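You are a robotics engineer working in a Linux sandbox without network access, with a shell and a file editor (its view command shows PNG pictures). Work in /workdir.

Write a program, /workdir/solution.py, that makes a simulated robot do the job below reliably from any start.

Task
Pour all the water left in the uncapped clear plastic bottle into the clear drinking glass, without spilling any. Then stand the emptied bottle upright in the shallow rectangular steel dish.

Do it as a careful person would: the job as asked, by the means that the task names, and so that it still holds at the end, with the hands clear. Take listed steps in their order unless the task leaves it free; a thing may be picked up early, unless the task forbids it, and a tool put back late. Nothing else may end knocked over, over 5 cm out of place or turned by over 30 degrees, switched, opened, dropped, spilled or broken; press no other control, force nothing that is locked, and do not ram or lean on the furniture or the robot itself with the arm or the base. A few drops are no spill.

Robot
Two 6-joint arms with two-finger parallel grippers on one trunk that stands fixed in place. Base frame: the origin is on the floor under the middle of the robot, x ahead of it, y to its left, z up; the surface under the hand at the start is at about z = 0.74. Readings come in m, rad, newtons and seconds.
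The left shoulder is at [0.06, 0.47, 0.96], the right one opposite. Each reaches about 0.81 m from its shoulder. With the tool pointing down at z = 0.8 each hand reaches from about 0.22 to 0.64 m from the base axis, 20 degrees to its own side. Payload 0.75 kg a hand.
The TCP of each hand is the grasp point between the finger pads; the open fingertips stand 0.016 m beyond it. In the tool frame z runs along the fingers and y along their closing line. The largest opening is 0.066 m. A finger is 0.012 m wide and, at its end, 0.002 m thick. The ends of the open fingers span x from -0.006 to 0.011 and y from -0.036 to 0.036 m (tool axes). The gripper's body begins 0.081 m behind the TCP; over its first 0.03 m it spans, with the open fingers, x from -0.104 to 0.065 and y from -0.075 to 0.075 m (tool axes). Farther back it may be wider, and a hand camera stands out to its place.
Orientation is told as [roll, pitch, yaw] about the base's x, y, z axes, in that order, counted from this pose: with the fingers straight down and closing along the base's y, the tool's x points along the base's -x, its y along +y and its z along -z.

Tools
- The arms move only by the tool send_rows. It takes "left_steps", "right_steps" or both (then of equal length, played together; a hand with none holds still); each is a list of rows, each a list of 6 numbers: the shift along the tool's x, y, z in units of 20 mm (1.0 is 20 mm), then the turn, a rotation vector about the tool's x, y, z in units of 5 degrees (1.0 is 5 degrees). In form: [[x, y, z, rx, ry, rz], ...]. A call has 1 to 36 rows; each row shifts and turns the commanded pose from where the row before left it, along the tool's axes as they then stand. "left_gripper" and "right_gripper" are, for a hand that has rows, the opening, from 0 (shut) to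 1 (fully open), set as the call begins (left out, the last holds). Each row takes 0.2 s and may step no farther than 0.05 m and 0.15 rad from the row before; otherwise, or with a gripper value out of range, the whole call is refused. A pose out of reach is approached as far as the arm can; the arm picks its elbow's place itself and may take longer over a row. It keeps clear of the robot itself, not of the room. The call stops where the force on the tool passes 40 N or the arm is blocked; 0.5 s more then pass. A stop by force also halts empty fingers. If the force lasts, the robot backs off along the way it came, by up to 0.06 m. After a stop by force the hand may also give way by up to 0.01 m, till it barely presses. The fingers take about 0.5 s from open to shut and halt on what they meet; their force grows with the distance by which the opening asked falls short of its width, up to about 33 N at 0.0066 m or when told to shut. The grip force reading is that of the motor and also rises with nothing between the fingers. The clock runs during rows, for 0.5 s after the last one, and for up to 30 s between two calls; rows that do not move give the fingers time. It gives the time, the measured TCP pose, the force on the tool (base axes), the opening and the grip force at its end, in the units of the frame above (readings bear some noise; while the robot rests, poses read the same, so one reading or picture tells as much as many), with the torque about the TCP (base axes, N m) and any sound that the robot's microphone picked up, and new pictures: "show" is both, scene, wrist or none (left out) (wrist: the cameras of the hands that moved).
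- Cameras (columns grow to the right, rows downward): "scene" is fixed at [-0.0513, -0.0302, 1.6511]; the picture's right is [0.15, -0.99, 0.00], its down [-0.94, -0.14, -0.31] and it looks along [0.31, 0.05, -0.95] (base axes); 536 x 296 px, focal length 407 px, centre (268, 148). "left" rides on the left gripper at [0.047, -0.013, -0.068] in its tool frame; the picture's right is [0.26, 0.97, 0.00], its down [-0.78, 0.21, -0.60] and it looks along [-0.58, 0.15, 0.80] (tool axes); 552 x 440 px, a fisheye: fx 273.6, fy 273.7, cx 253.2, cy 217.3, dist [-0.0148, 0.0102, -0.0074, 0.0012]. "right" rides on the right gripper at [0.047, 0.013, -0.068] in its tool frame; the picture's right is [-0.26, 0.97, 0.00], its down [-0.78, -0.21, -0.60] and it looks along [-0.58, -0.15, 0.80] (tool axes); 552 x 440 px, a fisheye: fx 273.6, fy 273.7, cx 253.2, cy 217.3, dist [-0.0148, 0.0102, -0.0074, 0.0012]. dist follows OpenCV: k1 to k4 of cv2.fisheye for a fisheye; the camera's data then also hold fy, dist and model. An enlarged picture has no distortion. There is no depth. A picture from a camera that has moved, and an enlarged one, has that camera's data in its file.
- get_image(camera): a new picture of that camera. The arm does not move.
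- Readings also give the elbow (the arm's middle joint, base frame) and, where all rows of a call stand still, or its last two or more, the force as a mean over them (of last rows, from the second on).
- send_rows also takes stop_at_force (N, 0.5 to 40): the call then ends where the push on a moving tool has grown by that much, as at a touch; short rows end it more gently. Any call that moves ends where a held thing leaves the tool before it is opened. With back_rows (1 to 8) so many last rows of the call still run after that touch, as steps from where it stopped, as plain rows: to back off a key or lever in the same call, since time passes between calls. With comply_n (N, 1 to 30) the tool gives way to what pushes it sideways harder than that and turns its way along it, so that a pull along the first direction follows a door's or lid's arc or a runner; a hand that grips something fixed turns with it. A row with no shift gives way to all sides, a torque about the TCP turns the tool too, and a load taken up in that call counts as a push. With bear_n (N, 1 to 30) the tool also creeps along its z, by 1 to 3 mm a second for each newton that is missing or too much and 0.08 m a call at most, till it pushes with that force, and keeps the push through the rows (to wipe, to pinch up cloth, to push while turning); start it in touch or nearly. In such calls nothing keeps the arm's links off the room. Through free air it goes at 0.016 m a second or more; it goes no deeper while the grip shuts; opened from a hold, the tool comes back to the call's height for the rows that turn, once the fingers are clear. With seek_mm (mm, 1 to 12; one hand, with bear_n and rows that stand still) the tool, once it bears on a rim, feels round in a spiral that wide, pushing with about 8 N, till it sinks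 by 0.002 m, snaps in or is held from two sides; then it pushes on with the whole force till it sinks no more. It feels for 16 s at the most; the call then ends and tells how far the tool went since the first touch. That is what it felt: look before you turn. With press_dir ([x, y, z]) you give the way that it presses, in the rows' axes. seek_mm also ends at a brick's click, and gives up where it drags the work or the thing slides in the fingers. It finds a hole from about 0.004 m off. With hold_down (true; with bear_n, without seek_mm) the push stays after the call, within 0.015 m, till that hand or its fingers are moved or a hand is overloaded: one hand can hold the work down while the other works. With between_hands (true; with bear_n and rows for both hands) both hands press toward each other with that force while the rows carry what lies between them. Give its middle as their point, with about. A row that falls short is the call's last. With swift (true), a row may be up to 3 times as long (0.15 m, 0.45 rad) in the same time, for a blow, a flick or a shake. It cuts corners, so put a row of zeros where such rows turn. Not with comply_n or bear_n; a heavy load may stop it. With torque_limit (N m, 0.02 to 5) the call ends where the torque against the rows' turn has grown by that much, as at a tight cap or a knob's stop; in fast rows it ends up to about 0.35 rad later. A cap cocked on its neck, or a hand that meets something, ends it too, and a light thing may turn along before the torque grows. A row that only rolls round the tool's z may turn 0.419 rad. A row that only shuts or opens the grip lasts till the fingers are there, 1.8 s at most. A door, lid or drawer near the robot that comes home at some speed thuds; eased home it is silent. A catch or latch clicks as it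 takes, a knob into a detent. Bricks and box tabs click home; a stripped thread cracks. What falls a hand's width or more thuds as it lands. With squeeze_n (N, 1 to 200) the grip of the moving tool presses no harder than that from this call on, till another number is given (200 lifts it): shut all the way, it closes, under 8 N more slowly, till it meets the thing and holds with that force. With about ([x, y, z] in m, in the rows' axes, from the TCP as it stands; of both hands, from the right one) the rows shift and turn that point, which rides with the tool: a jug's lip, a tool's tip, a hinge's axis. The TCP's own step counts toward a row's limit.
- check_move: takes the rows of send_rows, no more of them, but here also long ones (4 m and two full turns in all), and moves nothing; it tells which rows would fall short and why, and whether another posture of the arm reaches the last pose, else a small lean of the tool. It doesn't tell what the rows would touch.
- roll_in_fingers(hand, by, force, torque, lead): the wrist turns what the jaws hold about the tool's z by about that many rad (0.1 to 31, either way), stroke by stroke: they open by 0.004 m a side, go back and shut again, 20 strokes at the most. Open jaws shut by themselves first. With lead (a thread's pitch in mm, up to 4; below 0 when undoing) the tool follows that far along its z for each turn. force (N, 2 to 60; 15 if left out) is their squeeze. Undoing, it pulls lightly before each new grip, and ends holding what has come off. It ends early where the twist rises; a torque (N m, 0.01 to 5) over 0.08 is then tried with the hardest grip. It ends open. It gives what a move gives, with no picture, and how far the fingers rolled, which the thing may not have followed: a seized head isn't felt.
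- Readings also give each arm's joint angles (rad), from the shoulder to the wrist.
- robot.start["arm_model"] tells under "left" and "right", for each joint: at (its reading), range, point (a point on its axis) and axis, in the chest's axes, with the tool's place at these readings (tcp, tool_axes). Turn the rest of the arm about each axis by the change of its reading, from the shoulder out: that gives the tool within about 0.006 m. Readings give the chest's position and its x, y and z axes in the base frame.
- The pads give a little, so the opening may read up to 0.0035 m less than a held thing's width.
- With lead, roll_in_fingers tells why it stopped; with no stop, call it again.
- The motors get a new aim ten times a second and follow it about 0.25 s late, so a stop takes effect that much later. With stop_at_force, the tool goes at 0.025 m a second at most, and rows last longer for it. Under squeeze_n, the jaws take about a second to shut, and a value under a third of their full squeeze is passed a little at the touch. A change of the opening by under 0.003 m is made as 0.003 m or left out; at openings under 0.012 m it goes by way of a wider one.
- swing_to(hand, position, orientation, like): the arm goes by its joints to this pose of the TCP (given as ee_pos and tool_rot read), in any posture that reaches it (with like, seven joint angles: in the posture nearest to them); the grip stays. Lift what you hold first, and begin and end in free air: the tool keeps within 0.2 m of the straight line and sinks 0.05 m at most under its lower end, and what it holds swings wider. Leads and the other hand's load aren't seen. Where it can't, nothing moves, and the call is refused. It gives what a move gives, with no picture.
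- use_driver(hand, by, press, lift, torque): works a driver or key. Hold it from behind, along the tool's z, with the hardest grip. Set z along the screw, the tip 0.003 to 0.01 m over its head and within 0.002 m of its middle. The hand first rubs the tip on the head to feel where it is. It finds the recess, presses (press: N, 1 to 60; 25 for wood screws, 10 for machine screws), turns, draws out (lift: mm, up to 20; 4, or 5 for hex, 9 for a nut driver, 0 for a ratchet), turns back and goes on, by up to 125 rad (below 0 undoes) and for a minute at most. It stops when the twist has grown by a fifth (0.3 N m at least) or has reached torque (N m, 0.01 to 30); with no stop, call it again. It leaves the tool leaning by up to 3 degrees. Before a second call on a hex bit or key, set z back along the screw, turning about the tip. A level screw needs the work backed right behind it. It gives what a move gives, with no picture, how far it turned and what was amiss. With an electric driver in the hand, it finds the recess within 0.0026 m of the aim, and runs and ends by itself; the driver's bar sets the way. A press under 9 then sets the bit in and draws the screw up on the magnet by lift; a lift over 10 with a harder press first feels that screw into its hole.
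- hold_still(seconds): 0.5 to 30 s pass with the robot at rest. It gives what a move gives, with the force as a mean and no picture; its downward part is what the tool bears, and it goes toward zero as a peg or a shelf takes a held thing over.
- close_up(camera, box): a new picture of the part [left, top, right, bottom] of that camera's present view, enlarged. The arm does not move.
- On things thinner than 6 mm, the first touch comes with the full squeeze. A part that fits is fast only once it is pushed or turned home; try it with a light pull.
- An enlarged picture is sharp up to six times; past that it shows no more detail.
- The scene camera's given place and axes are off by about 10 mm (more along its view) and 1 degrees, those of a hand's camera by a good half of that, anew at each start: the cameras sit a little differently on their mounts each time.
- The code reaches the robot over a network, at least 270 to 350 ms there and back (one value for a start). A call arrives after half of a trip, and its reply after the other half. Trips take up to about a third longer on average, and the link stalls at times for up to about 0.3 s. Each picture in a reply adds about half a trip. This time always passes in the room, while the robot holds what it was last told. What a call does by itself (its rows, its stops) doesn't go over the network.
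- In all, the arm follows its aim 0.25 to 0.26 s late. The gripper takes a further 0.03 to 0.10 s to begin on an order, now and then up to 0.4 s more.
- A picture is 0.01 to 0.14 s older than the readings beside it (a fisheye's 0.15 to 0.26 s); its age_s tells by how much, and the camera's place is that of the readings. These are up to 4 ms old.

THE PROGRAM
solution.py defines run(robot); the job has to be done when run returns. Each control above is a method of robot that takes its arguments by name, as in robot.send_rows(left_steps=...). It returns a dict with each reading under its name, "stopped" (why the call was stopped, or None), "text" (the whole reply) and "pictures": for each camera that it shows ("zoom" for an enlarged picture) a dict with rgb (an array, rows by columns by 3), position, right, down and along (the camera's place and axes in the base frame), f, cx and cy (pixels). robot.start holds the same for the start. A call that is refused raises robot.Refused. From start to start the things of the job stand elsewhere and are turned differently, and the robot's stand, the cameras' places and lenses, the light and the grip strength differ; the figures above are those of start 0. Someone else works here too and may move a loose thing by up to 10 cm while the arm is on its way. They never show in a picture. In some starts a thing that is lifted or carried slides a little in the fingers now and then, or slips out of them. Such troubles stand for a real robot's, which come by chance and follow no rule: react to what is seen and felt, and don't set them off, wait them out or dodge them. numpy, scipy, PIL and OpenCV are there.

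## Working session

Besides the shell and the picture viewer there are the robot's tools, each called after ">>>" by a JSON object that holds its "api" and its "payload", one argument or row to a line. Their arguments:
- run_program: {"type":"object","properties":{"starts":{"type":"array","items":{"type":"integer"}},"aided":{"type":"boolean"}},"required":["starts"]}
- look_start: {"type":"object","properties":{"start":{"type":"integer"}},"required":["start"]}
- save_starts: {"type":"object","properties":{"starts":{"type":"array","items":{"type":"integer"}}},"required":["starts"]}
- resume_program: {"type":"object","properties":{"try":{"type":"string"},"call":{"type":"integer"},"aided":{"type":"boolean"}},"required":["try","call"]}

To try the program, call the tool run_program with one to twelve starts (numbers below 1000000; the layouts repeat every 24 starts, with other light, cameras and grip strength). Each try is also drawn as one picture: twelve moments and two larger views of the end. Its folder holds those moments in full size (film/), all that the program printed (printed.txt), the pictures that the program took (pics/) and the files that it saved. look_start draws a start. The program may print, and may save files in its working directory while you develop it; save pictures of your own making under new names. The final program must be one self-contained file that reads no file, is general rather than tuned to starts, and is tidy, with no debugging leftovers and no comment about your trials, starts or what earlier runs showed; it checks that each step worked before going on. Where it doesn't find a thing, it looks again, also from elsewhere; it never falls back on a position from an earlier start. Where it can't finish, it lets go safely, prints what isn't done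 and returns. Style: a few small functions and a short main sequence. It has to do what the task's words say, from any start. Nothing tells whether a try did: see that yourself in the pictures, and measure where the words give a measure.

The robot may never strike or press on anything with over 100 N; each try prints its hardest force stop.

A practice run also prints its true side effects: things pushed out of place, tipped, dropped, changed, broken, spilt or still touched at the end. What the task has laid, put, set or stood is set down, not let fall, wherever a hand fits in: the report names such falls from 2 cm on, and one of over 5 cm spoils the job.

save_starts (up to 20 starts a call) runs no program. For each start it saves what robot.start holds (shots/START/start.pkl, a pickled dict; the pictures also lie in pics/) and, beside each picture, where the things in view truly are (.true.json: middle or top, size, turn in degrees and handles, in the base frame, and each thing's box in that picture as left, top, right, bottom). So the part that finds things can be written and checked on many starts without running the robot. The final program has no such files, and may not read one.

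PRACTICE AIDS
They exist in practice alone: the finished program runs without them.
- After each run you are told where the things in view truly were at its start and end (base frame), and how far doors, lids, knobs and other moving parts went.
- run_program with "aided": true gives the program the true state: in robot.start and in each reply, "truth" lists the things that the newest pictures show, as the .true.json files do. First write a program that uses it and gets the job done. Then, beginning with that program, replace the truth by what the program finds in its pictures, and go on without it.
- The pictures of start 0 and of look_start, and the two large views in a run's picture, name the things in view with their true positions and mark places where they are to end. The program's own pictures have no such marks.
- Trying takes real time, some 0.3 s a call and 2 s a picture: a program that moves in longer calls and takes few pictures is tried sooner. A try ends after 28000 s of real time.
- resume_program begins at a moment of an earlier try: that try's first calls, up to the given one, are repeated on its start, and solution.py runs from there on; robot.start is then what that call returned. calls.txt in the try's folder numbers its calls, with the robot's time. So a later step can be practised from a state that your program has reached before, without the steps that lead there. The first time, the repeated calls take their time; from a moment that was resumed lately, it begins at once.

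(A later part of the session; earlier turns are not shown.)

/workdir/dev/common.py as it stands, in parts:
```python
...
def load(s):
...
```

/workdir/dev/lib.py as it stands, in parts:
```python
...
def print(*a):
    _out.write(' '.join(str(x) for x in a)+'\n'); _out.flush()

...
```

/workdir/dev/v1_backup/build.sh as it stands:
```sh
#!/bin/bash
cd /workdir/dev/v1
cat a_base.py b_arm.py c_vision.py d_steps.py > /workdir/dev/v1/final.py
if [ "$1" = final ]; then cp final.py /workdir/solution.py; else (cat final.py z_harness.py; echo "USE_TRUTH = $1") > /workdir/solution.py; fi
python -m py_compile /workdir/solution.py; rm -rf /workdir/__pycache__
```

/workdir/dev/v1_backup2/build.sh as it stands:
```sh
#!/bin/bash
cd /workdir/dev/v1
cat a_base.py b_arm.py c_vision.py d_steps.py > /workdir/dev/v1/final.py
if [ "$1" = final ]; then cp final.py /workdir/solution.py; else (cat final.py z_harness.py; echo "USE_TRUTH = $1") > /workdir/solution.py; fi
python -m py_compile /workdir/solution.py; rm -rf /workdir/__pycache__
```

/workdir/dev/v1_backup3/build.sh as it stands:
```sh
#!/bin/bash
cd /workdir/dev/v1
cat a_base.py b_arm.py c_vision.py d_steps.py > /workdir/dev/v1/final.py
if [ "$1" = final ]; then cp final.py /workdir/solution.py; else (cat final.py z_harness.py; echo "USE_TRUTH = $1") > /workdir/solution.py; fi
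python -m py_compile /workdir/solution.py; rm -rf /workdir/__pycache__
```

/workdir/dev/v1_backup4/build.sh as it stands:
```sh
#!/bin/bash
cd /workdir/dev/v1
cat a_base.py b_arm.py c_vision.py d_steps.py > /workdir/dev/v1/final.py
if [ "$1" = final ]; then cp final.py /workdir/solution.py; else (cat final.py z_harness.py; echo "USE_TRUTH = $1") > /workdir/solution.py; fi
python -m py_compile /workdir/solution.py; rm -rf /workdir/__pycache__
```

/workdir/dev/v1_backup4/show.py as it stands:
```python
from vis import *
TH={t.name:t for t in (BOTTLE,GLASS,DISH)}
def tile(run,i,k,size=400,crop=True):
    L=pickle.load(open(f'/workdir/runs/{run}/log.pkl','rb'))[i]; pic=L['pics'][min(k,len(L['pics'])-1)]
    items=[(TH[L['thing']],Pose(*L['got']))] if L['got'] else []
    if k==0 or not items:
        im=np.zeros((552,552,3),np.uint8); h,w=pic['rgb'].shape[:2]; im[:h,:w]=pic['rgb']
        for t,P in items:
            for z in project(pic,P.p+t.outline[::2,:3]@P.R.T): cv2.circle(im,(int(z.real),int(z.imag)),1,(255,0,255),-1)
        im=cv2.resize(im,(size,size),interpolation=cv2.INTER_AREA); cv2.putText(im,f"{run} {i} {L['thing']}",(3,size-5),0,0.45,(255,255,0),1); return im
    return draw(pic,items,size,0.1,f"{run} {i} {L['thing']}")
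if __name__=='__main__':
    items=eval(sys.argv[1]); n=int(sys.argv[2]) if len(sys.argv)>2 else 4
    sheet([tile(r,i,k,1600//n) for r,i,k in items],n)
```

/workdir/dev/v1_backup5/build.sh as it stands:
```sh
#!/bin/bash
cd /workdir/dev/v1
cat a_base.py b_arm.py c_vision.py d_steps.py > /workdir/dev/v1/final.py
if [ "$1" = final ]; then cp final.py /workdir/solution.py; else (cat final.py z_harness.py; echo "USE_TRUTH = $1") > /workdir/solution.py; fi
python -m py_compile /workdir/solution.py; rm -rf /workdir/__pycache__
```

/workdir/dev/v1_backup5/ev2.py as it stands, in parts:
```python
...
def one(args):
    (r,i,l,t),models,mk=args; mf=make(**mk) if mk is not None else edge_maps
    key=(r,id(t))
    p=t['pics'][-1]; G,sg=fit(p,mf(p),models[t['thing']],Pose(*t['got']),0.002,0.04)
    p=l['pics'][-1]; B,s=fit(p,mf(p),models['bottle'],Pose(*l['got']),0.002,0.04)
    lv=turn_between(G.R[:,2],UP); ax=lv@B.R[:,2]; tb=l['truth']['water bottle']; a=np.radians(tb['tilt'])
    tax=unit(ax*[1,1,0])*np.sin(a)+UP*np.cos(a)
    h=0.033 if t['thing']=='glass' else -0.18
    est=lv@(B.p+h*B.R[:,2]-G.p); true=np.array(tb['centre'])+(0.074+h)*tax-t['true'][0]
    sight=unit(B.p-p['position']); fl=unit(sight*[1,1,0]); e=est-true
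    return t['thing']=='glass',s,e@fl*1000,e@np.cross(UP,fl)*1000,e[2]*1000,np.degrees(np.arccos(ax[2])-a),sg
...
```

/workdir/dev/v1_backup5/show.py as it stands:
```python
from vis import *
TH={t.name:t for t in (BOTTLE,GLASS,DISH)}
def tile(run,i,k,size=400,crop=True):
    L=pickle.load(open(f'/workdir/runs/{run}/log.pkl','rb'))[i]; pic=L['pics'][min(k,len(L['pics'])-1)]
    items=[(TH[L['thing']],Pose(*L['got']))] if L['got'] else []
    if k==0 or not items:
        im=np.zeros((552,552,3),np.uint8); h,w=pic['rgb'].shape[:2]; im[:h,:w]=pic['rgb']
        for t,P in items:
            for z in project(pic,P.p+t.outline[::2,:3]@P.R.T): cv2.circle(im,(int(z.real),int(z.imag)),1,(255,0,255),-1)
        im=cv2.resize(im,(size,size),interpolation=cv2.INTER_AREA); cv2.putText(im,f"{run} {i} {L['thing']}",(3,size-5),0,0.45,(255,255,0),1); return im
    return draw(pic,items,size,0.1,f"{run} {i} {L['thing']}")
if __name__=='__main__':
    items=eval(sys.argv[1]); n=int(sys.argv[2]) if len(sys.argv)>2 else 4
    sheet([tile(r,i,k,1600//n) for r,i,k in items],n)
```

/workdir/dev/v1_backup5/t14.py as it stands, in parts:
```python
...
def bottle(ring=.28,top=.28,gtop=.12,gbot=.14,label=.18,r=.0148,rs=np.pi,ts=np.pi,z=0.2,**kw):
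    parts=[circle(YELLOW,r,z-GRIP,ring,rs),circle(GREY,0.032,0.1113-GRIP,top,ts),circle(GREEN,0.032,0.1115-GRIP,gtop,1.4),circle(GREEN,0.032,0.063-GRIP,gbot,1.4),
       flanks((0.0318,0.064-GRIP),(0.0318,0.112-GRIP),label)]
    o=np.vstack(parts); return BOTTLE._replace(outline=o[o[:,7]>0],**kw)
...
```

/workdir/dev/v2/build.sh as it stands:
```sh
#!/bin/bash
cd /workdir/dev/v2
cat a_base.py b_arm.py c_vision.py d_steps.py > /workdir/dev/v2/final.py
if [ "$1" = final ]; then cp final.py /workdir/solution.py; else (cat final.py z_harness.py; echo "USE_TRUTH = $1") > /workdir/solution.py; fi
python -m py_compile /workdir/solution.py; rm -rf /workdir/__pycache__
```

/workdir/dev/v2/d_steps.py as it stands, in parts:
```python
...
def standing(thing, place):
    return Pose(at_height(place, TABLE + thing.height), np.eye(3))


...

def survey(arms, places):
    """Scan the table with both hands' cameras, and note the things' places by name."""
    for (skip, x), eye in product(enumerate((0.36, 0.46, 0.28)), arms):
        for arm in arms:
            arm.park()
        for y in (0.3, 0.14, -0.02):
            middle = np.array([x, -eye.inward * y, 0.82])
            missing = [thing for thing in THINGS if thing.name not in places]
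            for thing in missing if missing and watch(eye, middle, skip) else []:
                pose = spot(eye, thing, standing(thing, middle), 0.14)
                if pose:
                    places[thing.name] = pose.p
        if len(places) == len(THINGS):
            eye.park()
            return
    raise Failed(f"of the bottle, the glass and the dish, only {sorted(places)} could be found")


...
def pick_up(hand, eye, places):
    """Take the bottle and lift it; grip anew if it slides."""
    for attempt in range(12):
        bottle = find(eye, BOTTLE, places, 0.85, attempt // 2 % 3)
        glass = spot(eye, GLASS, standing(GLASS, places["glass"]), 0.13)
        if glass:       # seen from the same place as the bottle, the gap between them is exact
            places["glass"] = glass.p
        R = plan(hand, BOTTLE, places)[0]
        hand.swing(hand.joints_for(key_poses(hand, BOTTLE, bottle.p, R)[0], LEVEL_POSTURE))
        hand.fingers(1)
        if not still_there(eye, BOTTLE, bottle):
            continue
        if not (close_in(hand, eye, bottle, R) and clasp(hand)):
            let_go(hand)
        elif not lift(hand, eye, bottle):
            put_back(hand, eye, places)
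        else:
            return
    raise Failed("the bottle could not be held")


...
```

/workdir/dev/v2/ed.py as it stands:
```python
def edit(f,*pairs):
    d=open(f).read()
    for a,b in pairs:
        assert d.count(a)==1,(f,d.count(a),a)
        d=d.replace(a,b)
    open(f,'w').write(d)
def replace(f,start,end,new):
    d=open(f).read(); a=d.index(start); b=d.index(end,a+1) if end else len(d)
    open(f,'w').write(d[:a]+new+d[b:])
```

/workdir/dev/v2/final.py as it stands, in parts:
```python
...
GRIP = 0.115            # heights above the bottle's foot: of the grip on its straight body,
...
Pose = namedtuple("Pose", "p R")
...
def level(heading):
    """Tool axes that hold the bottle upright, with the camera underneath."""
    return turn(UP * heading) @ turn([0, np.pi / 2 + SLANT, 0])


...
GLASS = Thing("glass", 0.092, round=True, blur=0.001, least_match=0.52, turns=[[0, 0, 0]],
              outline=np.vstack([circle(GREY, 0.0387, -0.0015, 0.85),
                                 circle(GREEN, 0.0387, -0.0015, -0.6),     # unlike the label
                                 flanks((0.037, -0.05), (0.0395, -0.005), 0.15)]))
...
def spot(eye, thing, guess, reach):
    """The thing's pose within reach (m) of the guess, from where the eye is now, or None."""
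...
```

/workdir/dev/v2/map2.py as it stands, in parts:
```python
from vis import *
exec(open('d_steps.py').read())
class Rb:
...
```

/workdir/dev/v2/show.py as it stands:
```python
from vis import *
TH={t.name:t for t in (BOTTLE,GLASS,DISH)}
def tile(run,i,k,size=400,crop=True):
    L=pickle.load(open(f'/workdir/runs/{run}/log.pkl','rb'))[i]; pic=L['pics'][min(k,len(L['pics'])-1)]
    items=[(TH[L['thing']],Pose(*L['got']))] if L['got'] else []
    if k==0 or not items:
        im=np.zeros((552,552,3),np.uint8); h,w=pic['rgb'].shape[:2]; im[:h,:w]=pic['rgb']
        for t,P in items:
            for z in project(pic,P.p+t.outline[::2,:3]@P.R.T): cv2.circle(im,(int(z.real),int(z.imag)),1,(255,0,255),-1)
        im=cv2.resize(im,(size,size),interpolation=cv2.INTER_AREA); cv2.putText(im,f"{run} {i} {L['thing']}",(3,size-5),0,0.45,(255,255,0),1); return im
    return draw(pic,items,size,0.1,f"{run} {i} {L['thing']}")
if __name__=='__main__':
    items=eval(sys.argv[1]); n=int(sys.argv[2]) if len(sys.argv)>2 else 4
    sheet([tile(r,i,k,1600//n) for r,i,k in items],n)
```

```bash
cd /workdir/dev/v2; grep -E "spot [0-9] " /workdir/runs/032_start2011/out.txt | cut -c1-170; cat mouth.py; python mouth.py 032; python show.py "[('032_start2011',8,0),('032_start2011',8,1),('032_start2011',8,2),('032_start2009',28,0)]" 4
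```

```text
   spot 0 survey left bottle None None off None [0.32 0.24 0.22 0.19 0.35 0.21] 2.3s
   spot 1 survey left glass [0.424 0.147 0.847] [-0.056  0.018  0.998] off [0.032 0.003 0.015] [0.74 0.28 0.31 0.38 0.73] 1.4s
   spot 2 survey left dish None None off None [0.36 0.34 0.38 0.37 0.33 0.3 ] 2.2s
   spot 3 survey left bottle [ 0.46  -0.005  0.883] [-0.048  0.048  0.998] off [ 0.028 -0.001  0.028] [0.51 0.37 0.3  0.25 0.62] 2.0s
   spot 4 survey left dish None None off None [0.42 0.38 0.37 0.37 0.33 0.32] 2.3s
   spot 5 survey left dish None None off None [0.36 0.34 0.31 0.33 0.32 0.3 ] 2.2s
   spot 6 survey right dish [ 0.447 -0.231  0.759] [-0.057 -0.027  0.998] off [0.021 0.019 0.017] [0.76 0.54 0.54 0.37 0.74] 2.1s
   spot 7 pour/pick_up/find right bottle [ 0.437 -0.     0.864] [-0.028 -0.037  0.999] off [0.005 0.005 0.009] [0.59 0.59 0.31 0.26 0.65] 1.8s
   spot 8 pour/pick_up right glass [0.408 0.067 0.9  ] [-0.09   0.069  0.993] off [ 0.016 -0.077  0.068] [0.6  0.51 0.49 0.41 0.53] 1.4s
import sys,glob,pickle,numpy as np
np.set_printoptions(suppress=True,linewidth=200)
for r in sorted(glob.glob('/workdir/runs/'+sys.argv[1]+'*'),key=lambda r:(r.split('_')[0],int(r.split('start')[-1]))):
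    L=pickle.load(open(r+'/log.pkl','rb')); row=[]
    for l in L:
        if 'tip_out' in l['where'] and l['thing']=='bottle' and l['got']:
            b=l['truth']['water bottle']; g=np.array(l['truth']['tumbler']['centre']); g[2]=.832
            if not 83<b["tilt"]<145: continue
            ax=l['got'][1][:,2]; fl=ax*[1,1,0]; fl/=np.linalg.norm(fl); a=np.radians(b['tilt'])
            m=np.array(b['centre'])+0.107*(fl*np.sin(a)+np.array([0,0,np.cos(a)]))-g
            side=np.cross(fl,[0,0,1])
            row.append(f"{b['tilt']:3d}:({m@fl*1000:3.0f},{m@side*1000:3.0f},{m[2]*1000:3.0f})")
    print(r.split('/')[-1].ljust(13),' '.join(row))
032_start2005  87:(-22, -3, 82) 119:(-18, -0, 59) 133:(-14, -2, 58)
032_start2006  89:(-19, -4, 64) 118:(-11, -7, 45) 133:( -8, -2, 40)
032_start2008  90:(-22, -4, 76) 121:(-16, -6, 56) 130:(  1,-18, 58)
032_start2009  87:(-17,  4, 80) 119:(-10,  7, 63) 133:( -9,  4, 61)
032_start2010  87:(-21,  2, 75) 116:( -7,-18, 60) 135:(-16, -9, 58)
032_start2011  90:(-14, -8, 78) 121:(-11, -7, 60) 135:( -9, -8, 61)
```

View /workdir/dev/w.png

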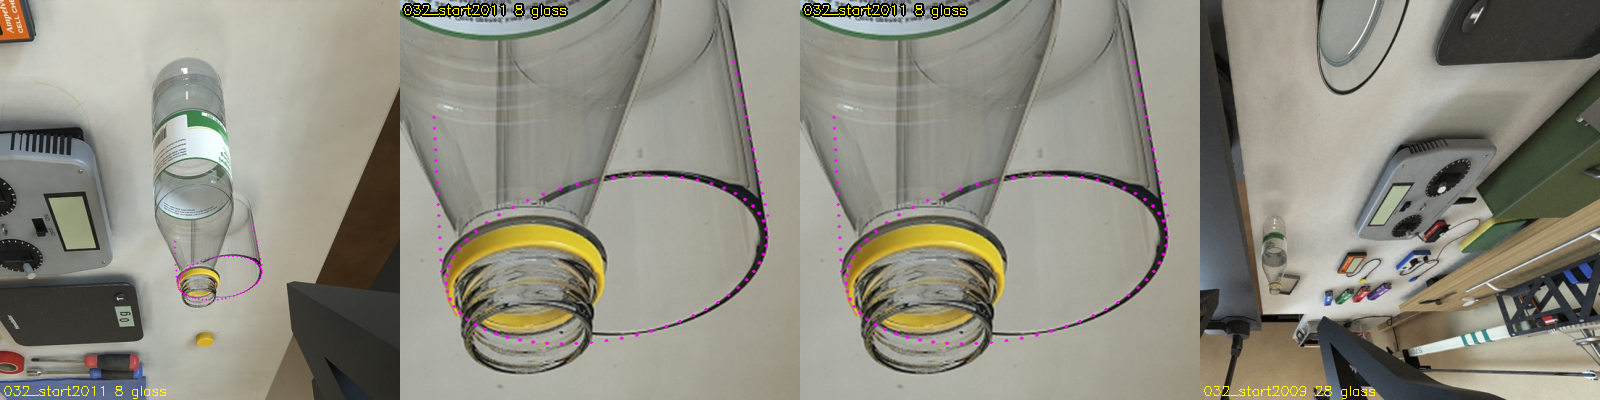

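```bash
cd /workdir/dev/v2; cat > e8.py <<'E'
from ed import *
edit('d_steps.py',('''        glass = spot(eye, GLASS, standing(GLASS, places["glass"]), 0.13)
        if glass:       # seen from the same place as the bottle, the gap between them is exact
            places["glass"] = glass.p
''','''        note_glass(eye, bottle, places)
'''),('''def survey(arms, places):''','''def note_glass(eye, bottle, places):
    """Note the glass's place if this view shows it, too, on the same table as the bottle."""
    glass = spot(eye, GLASS, standing(GLASS, places["glass"]), 0.13)
    if glass and abs((glass.p - bottle.p) @ bottle.R[:, 2] + GRIP - GLASS.height) < 0.02:
        places["glass"] = glass.p


def survey(arms, places):'''))
E
python e8.py; cat > t8.py <<'E'
from vis import *
import glob
for r in sorted(glob.glob('/workdir/runs/029*')+glob.glob('/workdir/runs/032*')):
    L=pickle.load(open(r+'/log.pkl','rb')); o=[]
    for a,l in zip(L,L[1:]):
        if l['thing']=='glass' and l['where'].endswith('pick_up') and l['got']:
            B=Pose(*a['got']); o.append(round(float((l['got'][0]-B.p)@B.R[:,2]+.023)*1000))
    print(r[-13:],o,end='; ')
print()
for r in ('032_start2008','032_start2010'):
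    L=pickle.load(open('/workdir/runs/'+r+'/log.pkl','rb'))
    for l in L:
        if 'tip_out' in l['where'] and l['thing']=='bottle' and l['got']:
            b=l['truth']['water bottle']; p,R,w=l['arms']['left']; ax=l['got'][1][:,2]; n=R@level(0)[2]
            print(r,b['tilt'],'hand',p,'true',b['centre'],'c-h',np.subtract(b['centre'],p),'est-true',l['got'][0]-l['true'][0],'yaw est/nominal',np.degrees([np.arctan2(-ax[1],-ax[0]),np.arctan2(-n[1],-n[0])]).round(),w,np.array([f[1] for f in l['fits']]).round(2))
E
python t8.py
```

```text
029_start1076 [-41, -12, -1]; 029_start1080 [-1, -1, -1, -1]; 029_start1086 [2]; 029_start1091 [-3, -4]; 029_start1098 [-2, -5, -5]; 032_start2005 [-10]; 032_start2006 [-13]; 032_start2008 [-7]; 032_start2009 [-7]; 032_start2010 [-1]; 032_start2011 [58, 4]; 
032_start2008 68 hand [0.547 0.371 0.96 ] true [0.527, 0.385, 0.974] c-h [-0.02   0.014  0.014] est-true [ 0.021 -0.01  -0.019] yaw est/nominal [13. 17.] 0.0536 [0.58 0.56 0.43 0.18 0.61]
032_start2008 69 hand [0.545 0.376 0.942] true [0.525, 0.39, 0.957] c-h [-0.02   0.014  0.015] est-true [ 0.02  -0.012 -0.018] yaw est/nominal [15. 17.] 0.0536 [0.6  0.42 0.29 0.19 0.59]
032_start2008 80 hand [0.549 0.382 0.916] true [0.53, 0.396, 0.932] c-h [-0.019  0.014  0.016] est-true [ 0.021 -0.016 -0.017] yaw est/nominal [17. 18.] 0.0536 [0.54 0.39 0.23 0.36 0.54]
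032_start2008 90 hand [0.55  0.386 0.891] true [0.53, 0.401, 0.908] c-h [-0.02   0.015  0.017] est-true [ 0.023 -0.018 -0.016] yaw est/nominal [19. 17.] 0.0536 [0.49 0.29 0.47 0.22 0.48]
032_start2008 121 hand [0.532 0.378 0.924] true [0.51, 0.396, 0.943] c-h [-0.022  0.018  0.019] est-true [ 0.031 -0.003 -0.025] yaw est/nominal [21. 17.] 0.0533 [0.59 0.26 0.31 0.59 0.58]
032_start2008 130 hand [0.509 0.365 0.941] true [0.487, 0.384, 0.959] c-h [-0.022  0.019  0.018] est-true [ 0.022 -0.011 -0.019] yaw est/nominal [27. 17.] 0.0533 [0.66 0.64 0.55 0.66 0.66]
032_start2010 65 hand [0.435 0.301 0.957] true [0.434, 0.312, 0.96] c-h [-0.001  0.011  0.003] est-true [ 0.004 -0.015 -0.016] yaw est/nominal [6. 5.] 0.0557 [0.6  0.29 0.57 0.25 0.6 ]
032_start2010 67 hand [0.442 0.31  0.95 ] true [0.441, 0.32, 0.954] c-h [-0.001  0.01   0.004] est-true [ 0.004 -0.016 -0.017] yaw est/nominal [6. 5.] 0.0557 [0.58 0.28 0.25 0.57 0.58]
032_start2010 78 hand [0.445 0.31  0.923] true [0.444, 0.32, 0.928] c-h [-0.001  0.01   0.005] est-true [ 0.004 -0.015 -0.018] yaw est/nominal [6. 5.] 0.0557 [0.57 0.55 0.52 0.21 0.57]
032_start2010 87 hand [0.445 0.311 0.895] true [0.444, 0.322, 0.901] c-h [-0.001  0.011  0.006] est-true [ 0.008 -0.01  -0.023] yaw est/nominal [4. 5.] 0.0557 [0.54 0.54 0.26 0.21 0.54]
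032_start2010 116 hand [0.424 0.303 0.931] true [0.422, 0.315, 0.939] c-h [-0.002  0.012  0.008] est-true [ 0.001 -0.021 -0.012] yaw est/nominal [12.  5.] 0.0554 [0.62 0.6  0.39 0.62 0.63]
032_start2010 135 hand [0.411 0.315 0.957] true [0.408, 0.327, 0.966] c-h [-0.004  0.012  0.009] est-true [ 0.002 -0.015 -0.016] yaw est/nominal [15.  5.] 0.0554 [0.52 0.28 0.21 0.24 0.53]
```

```bash
cd /workdir/dev/v2; ./build.sh False
```

```text
(no output)
```

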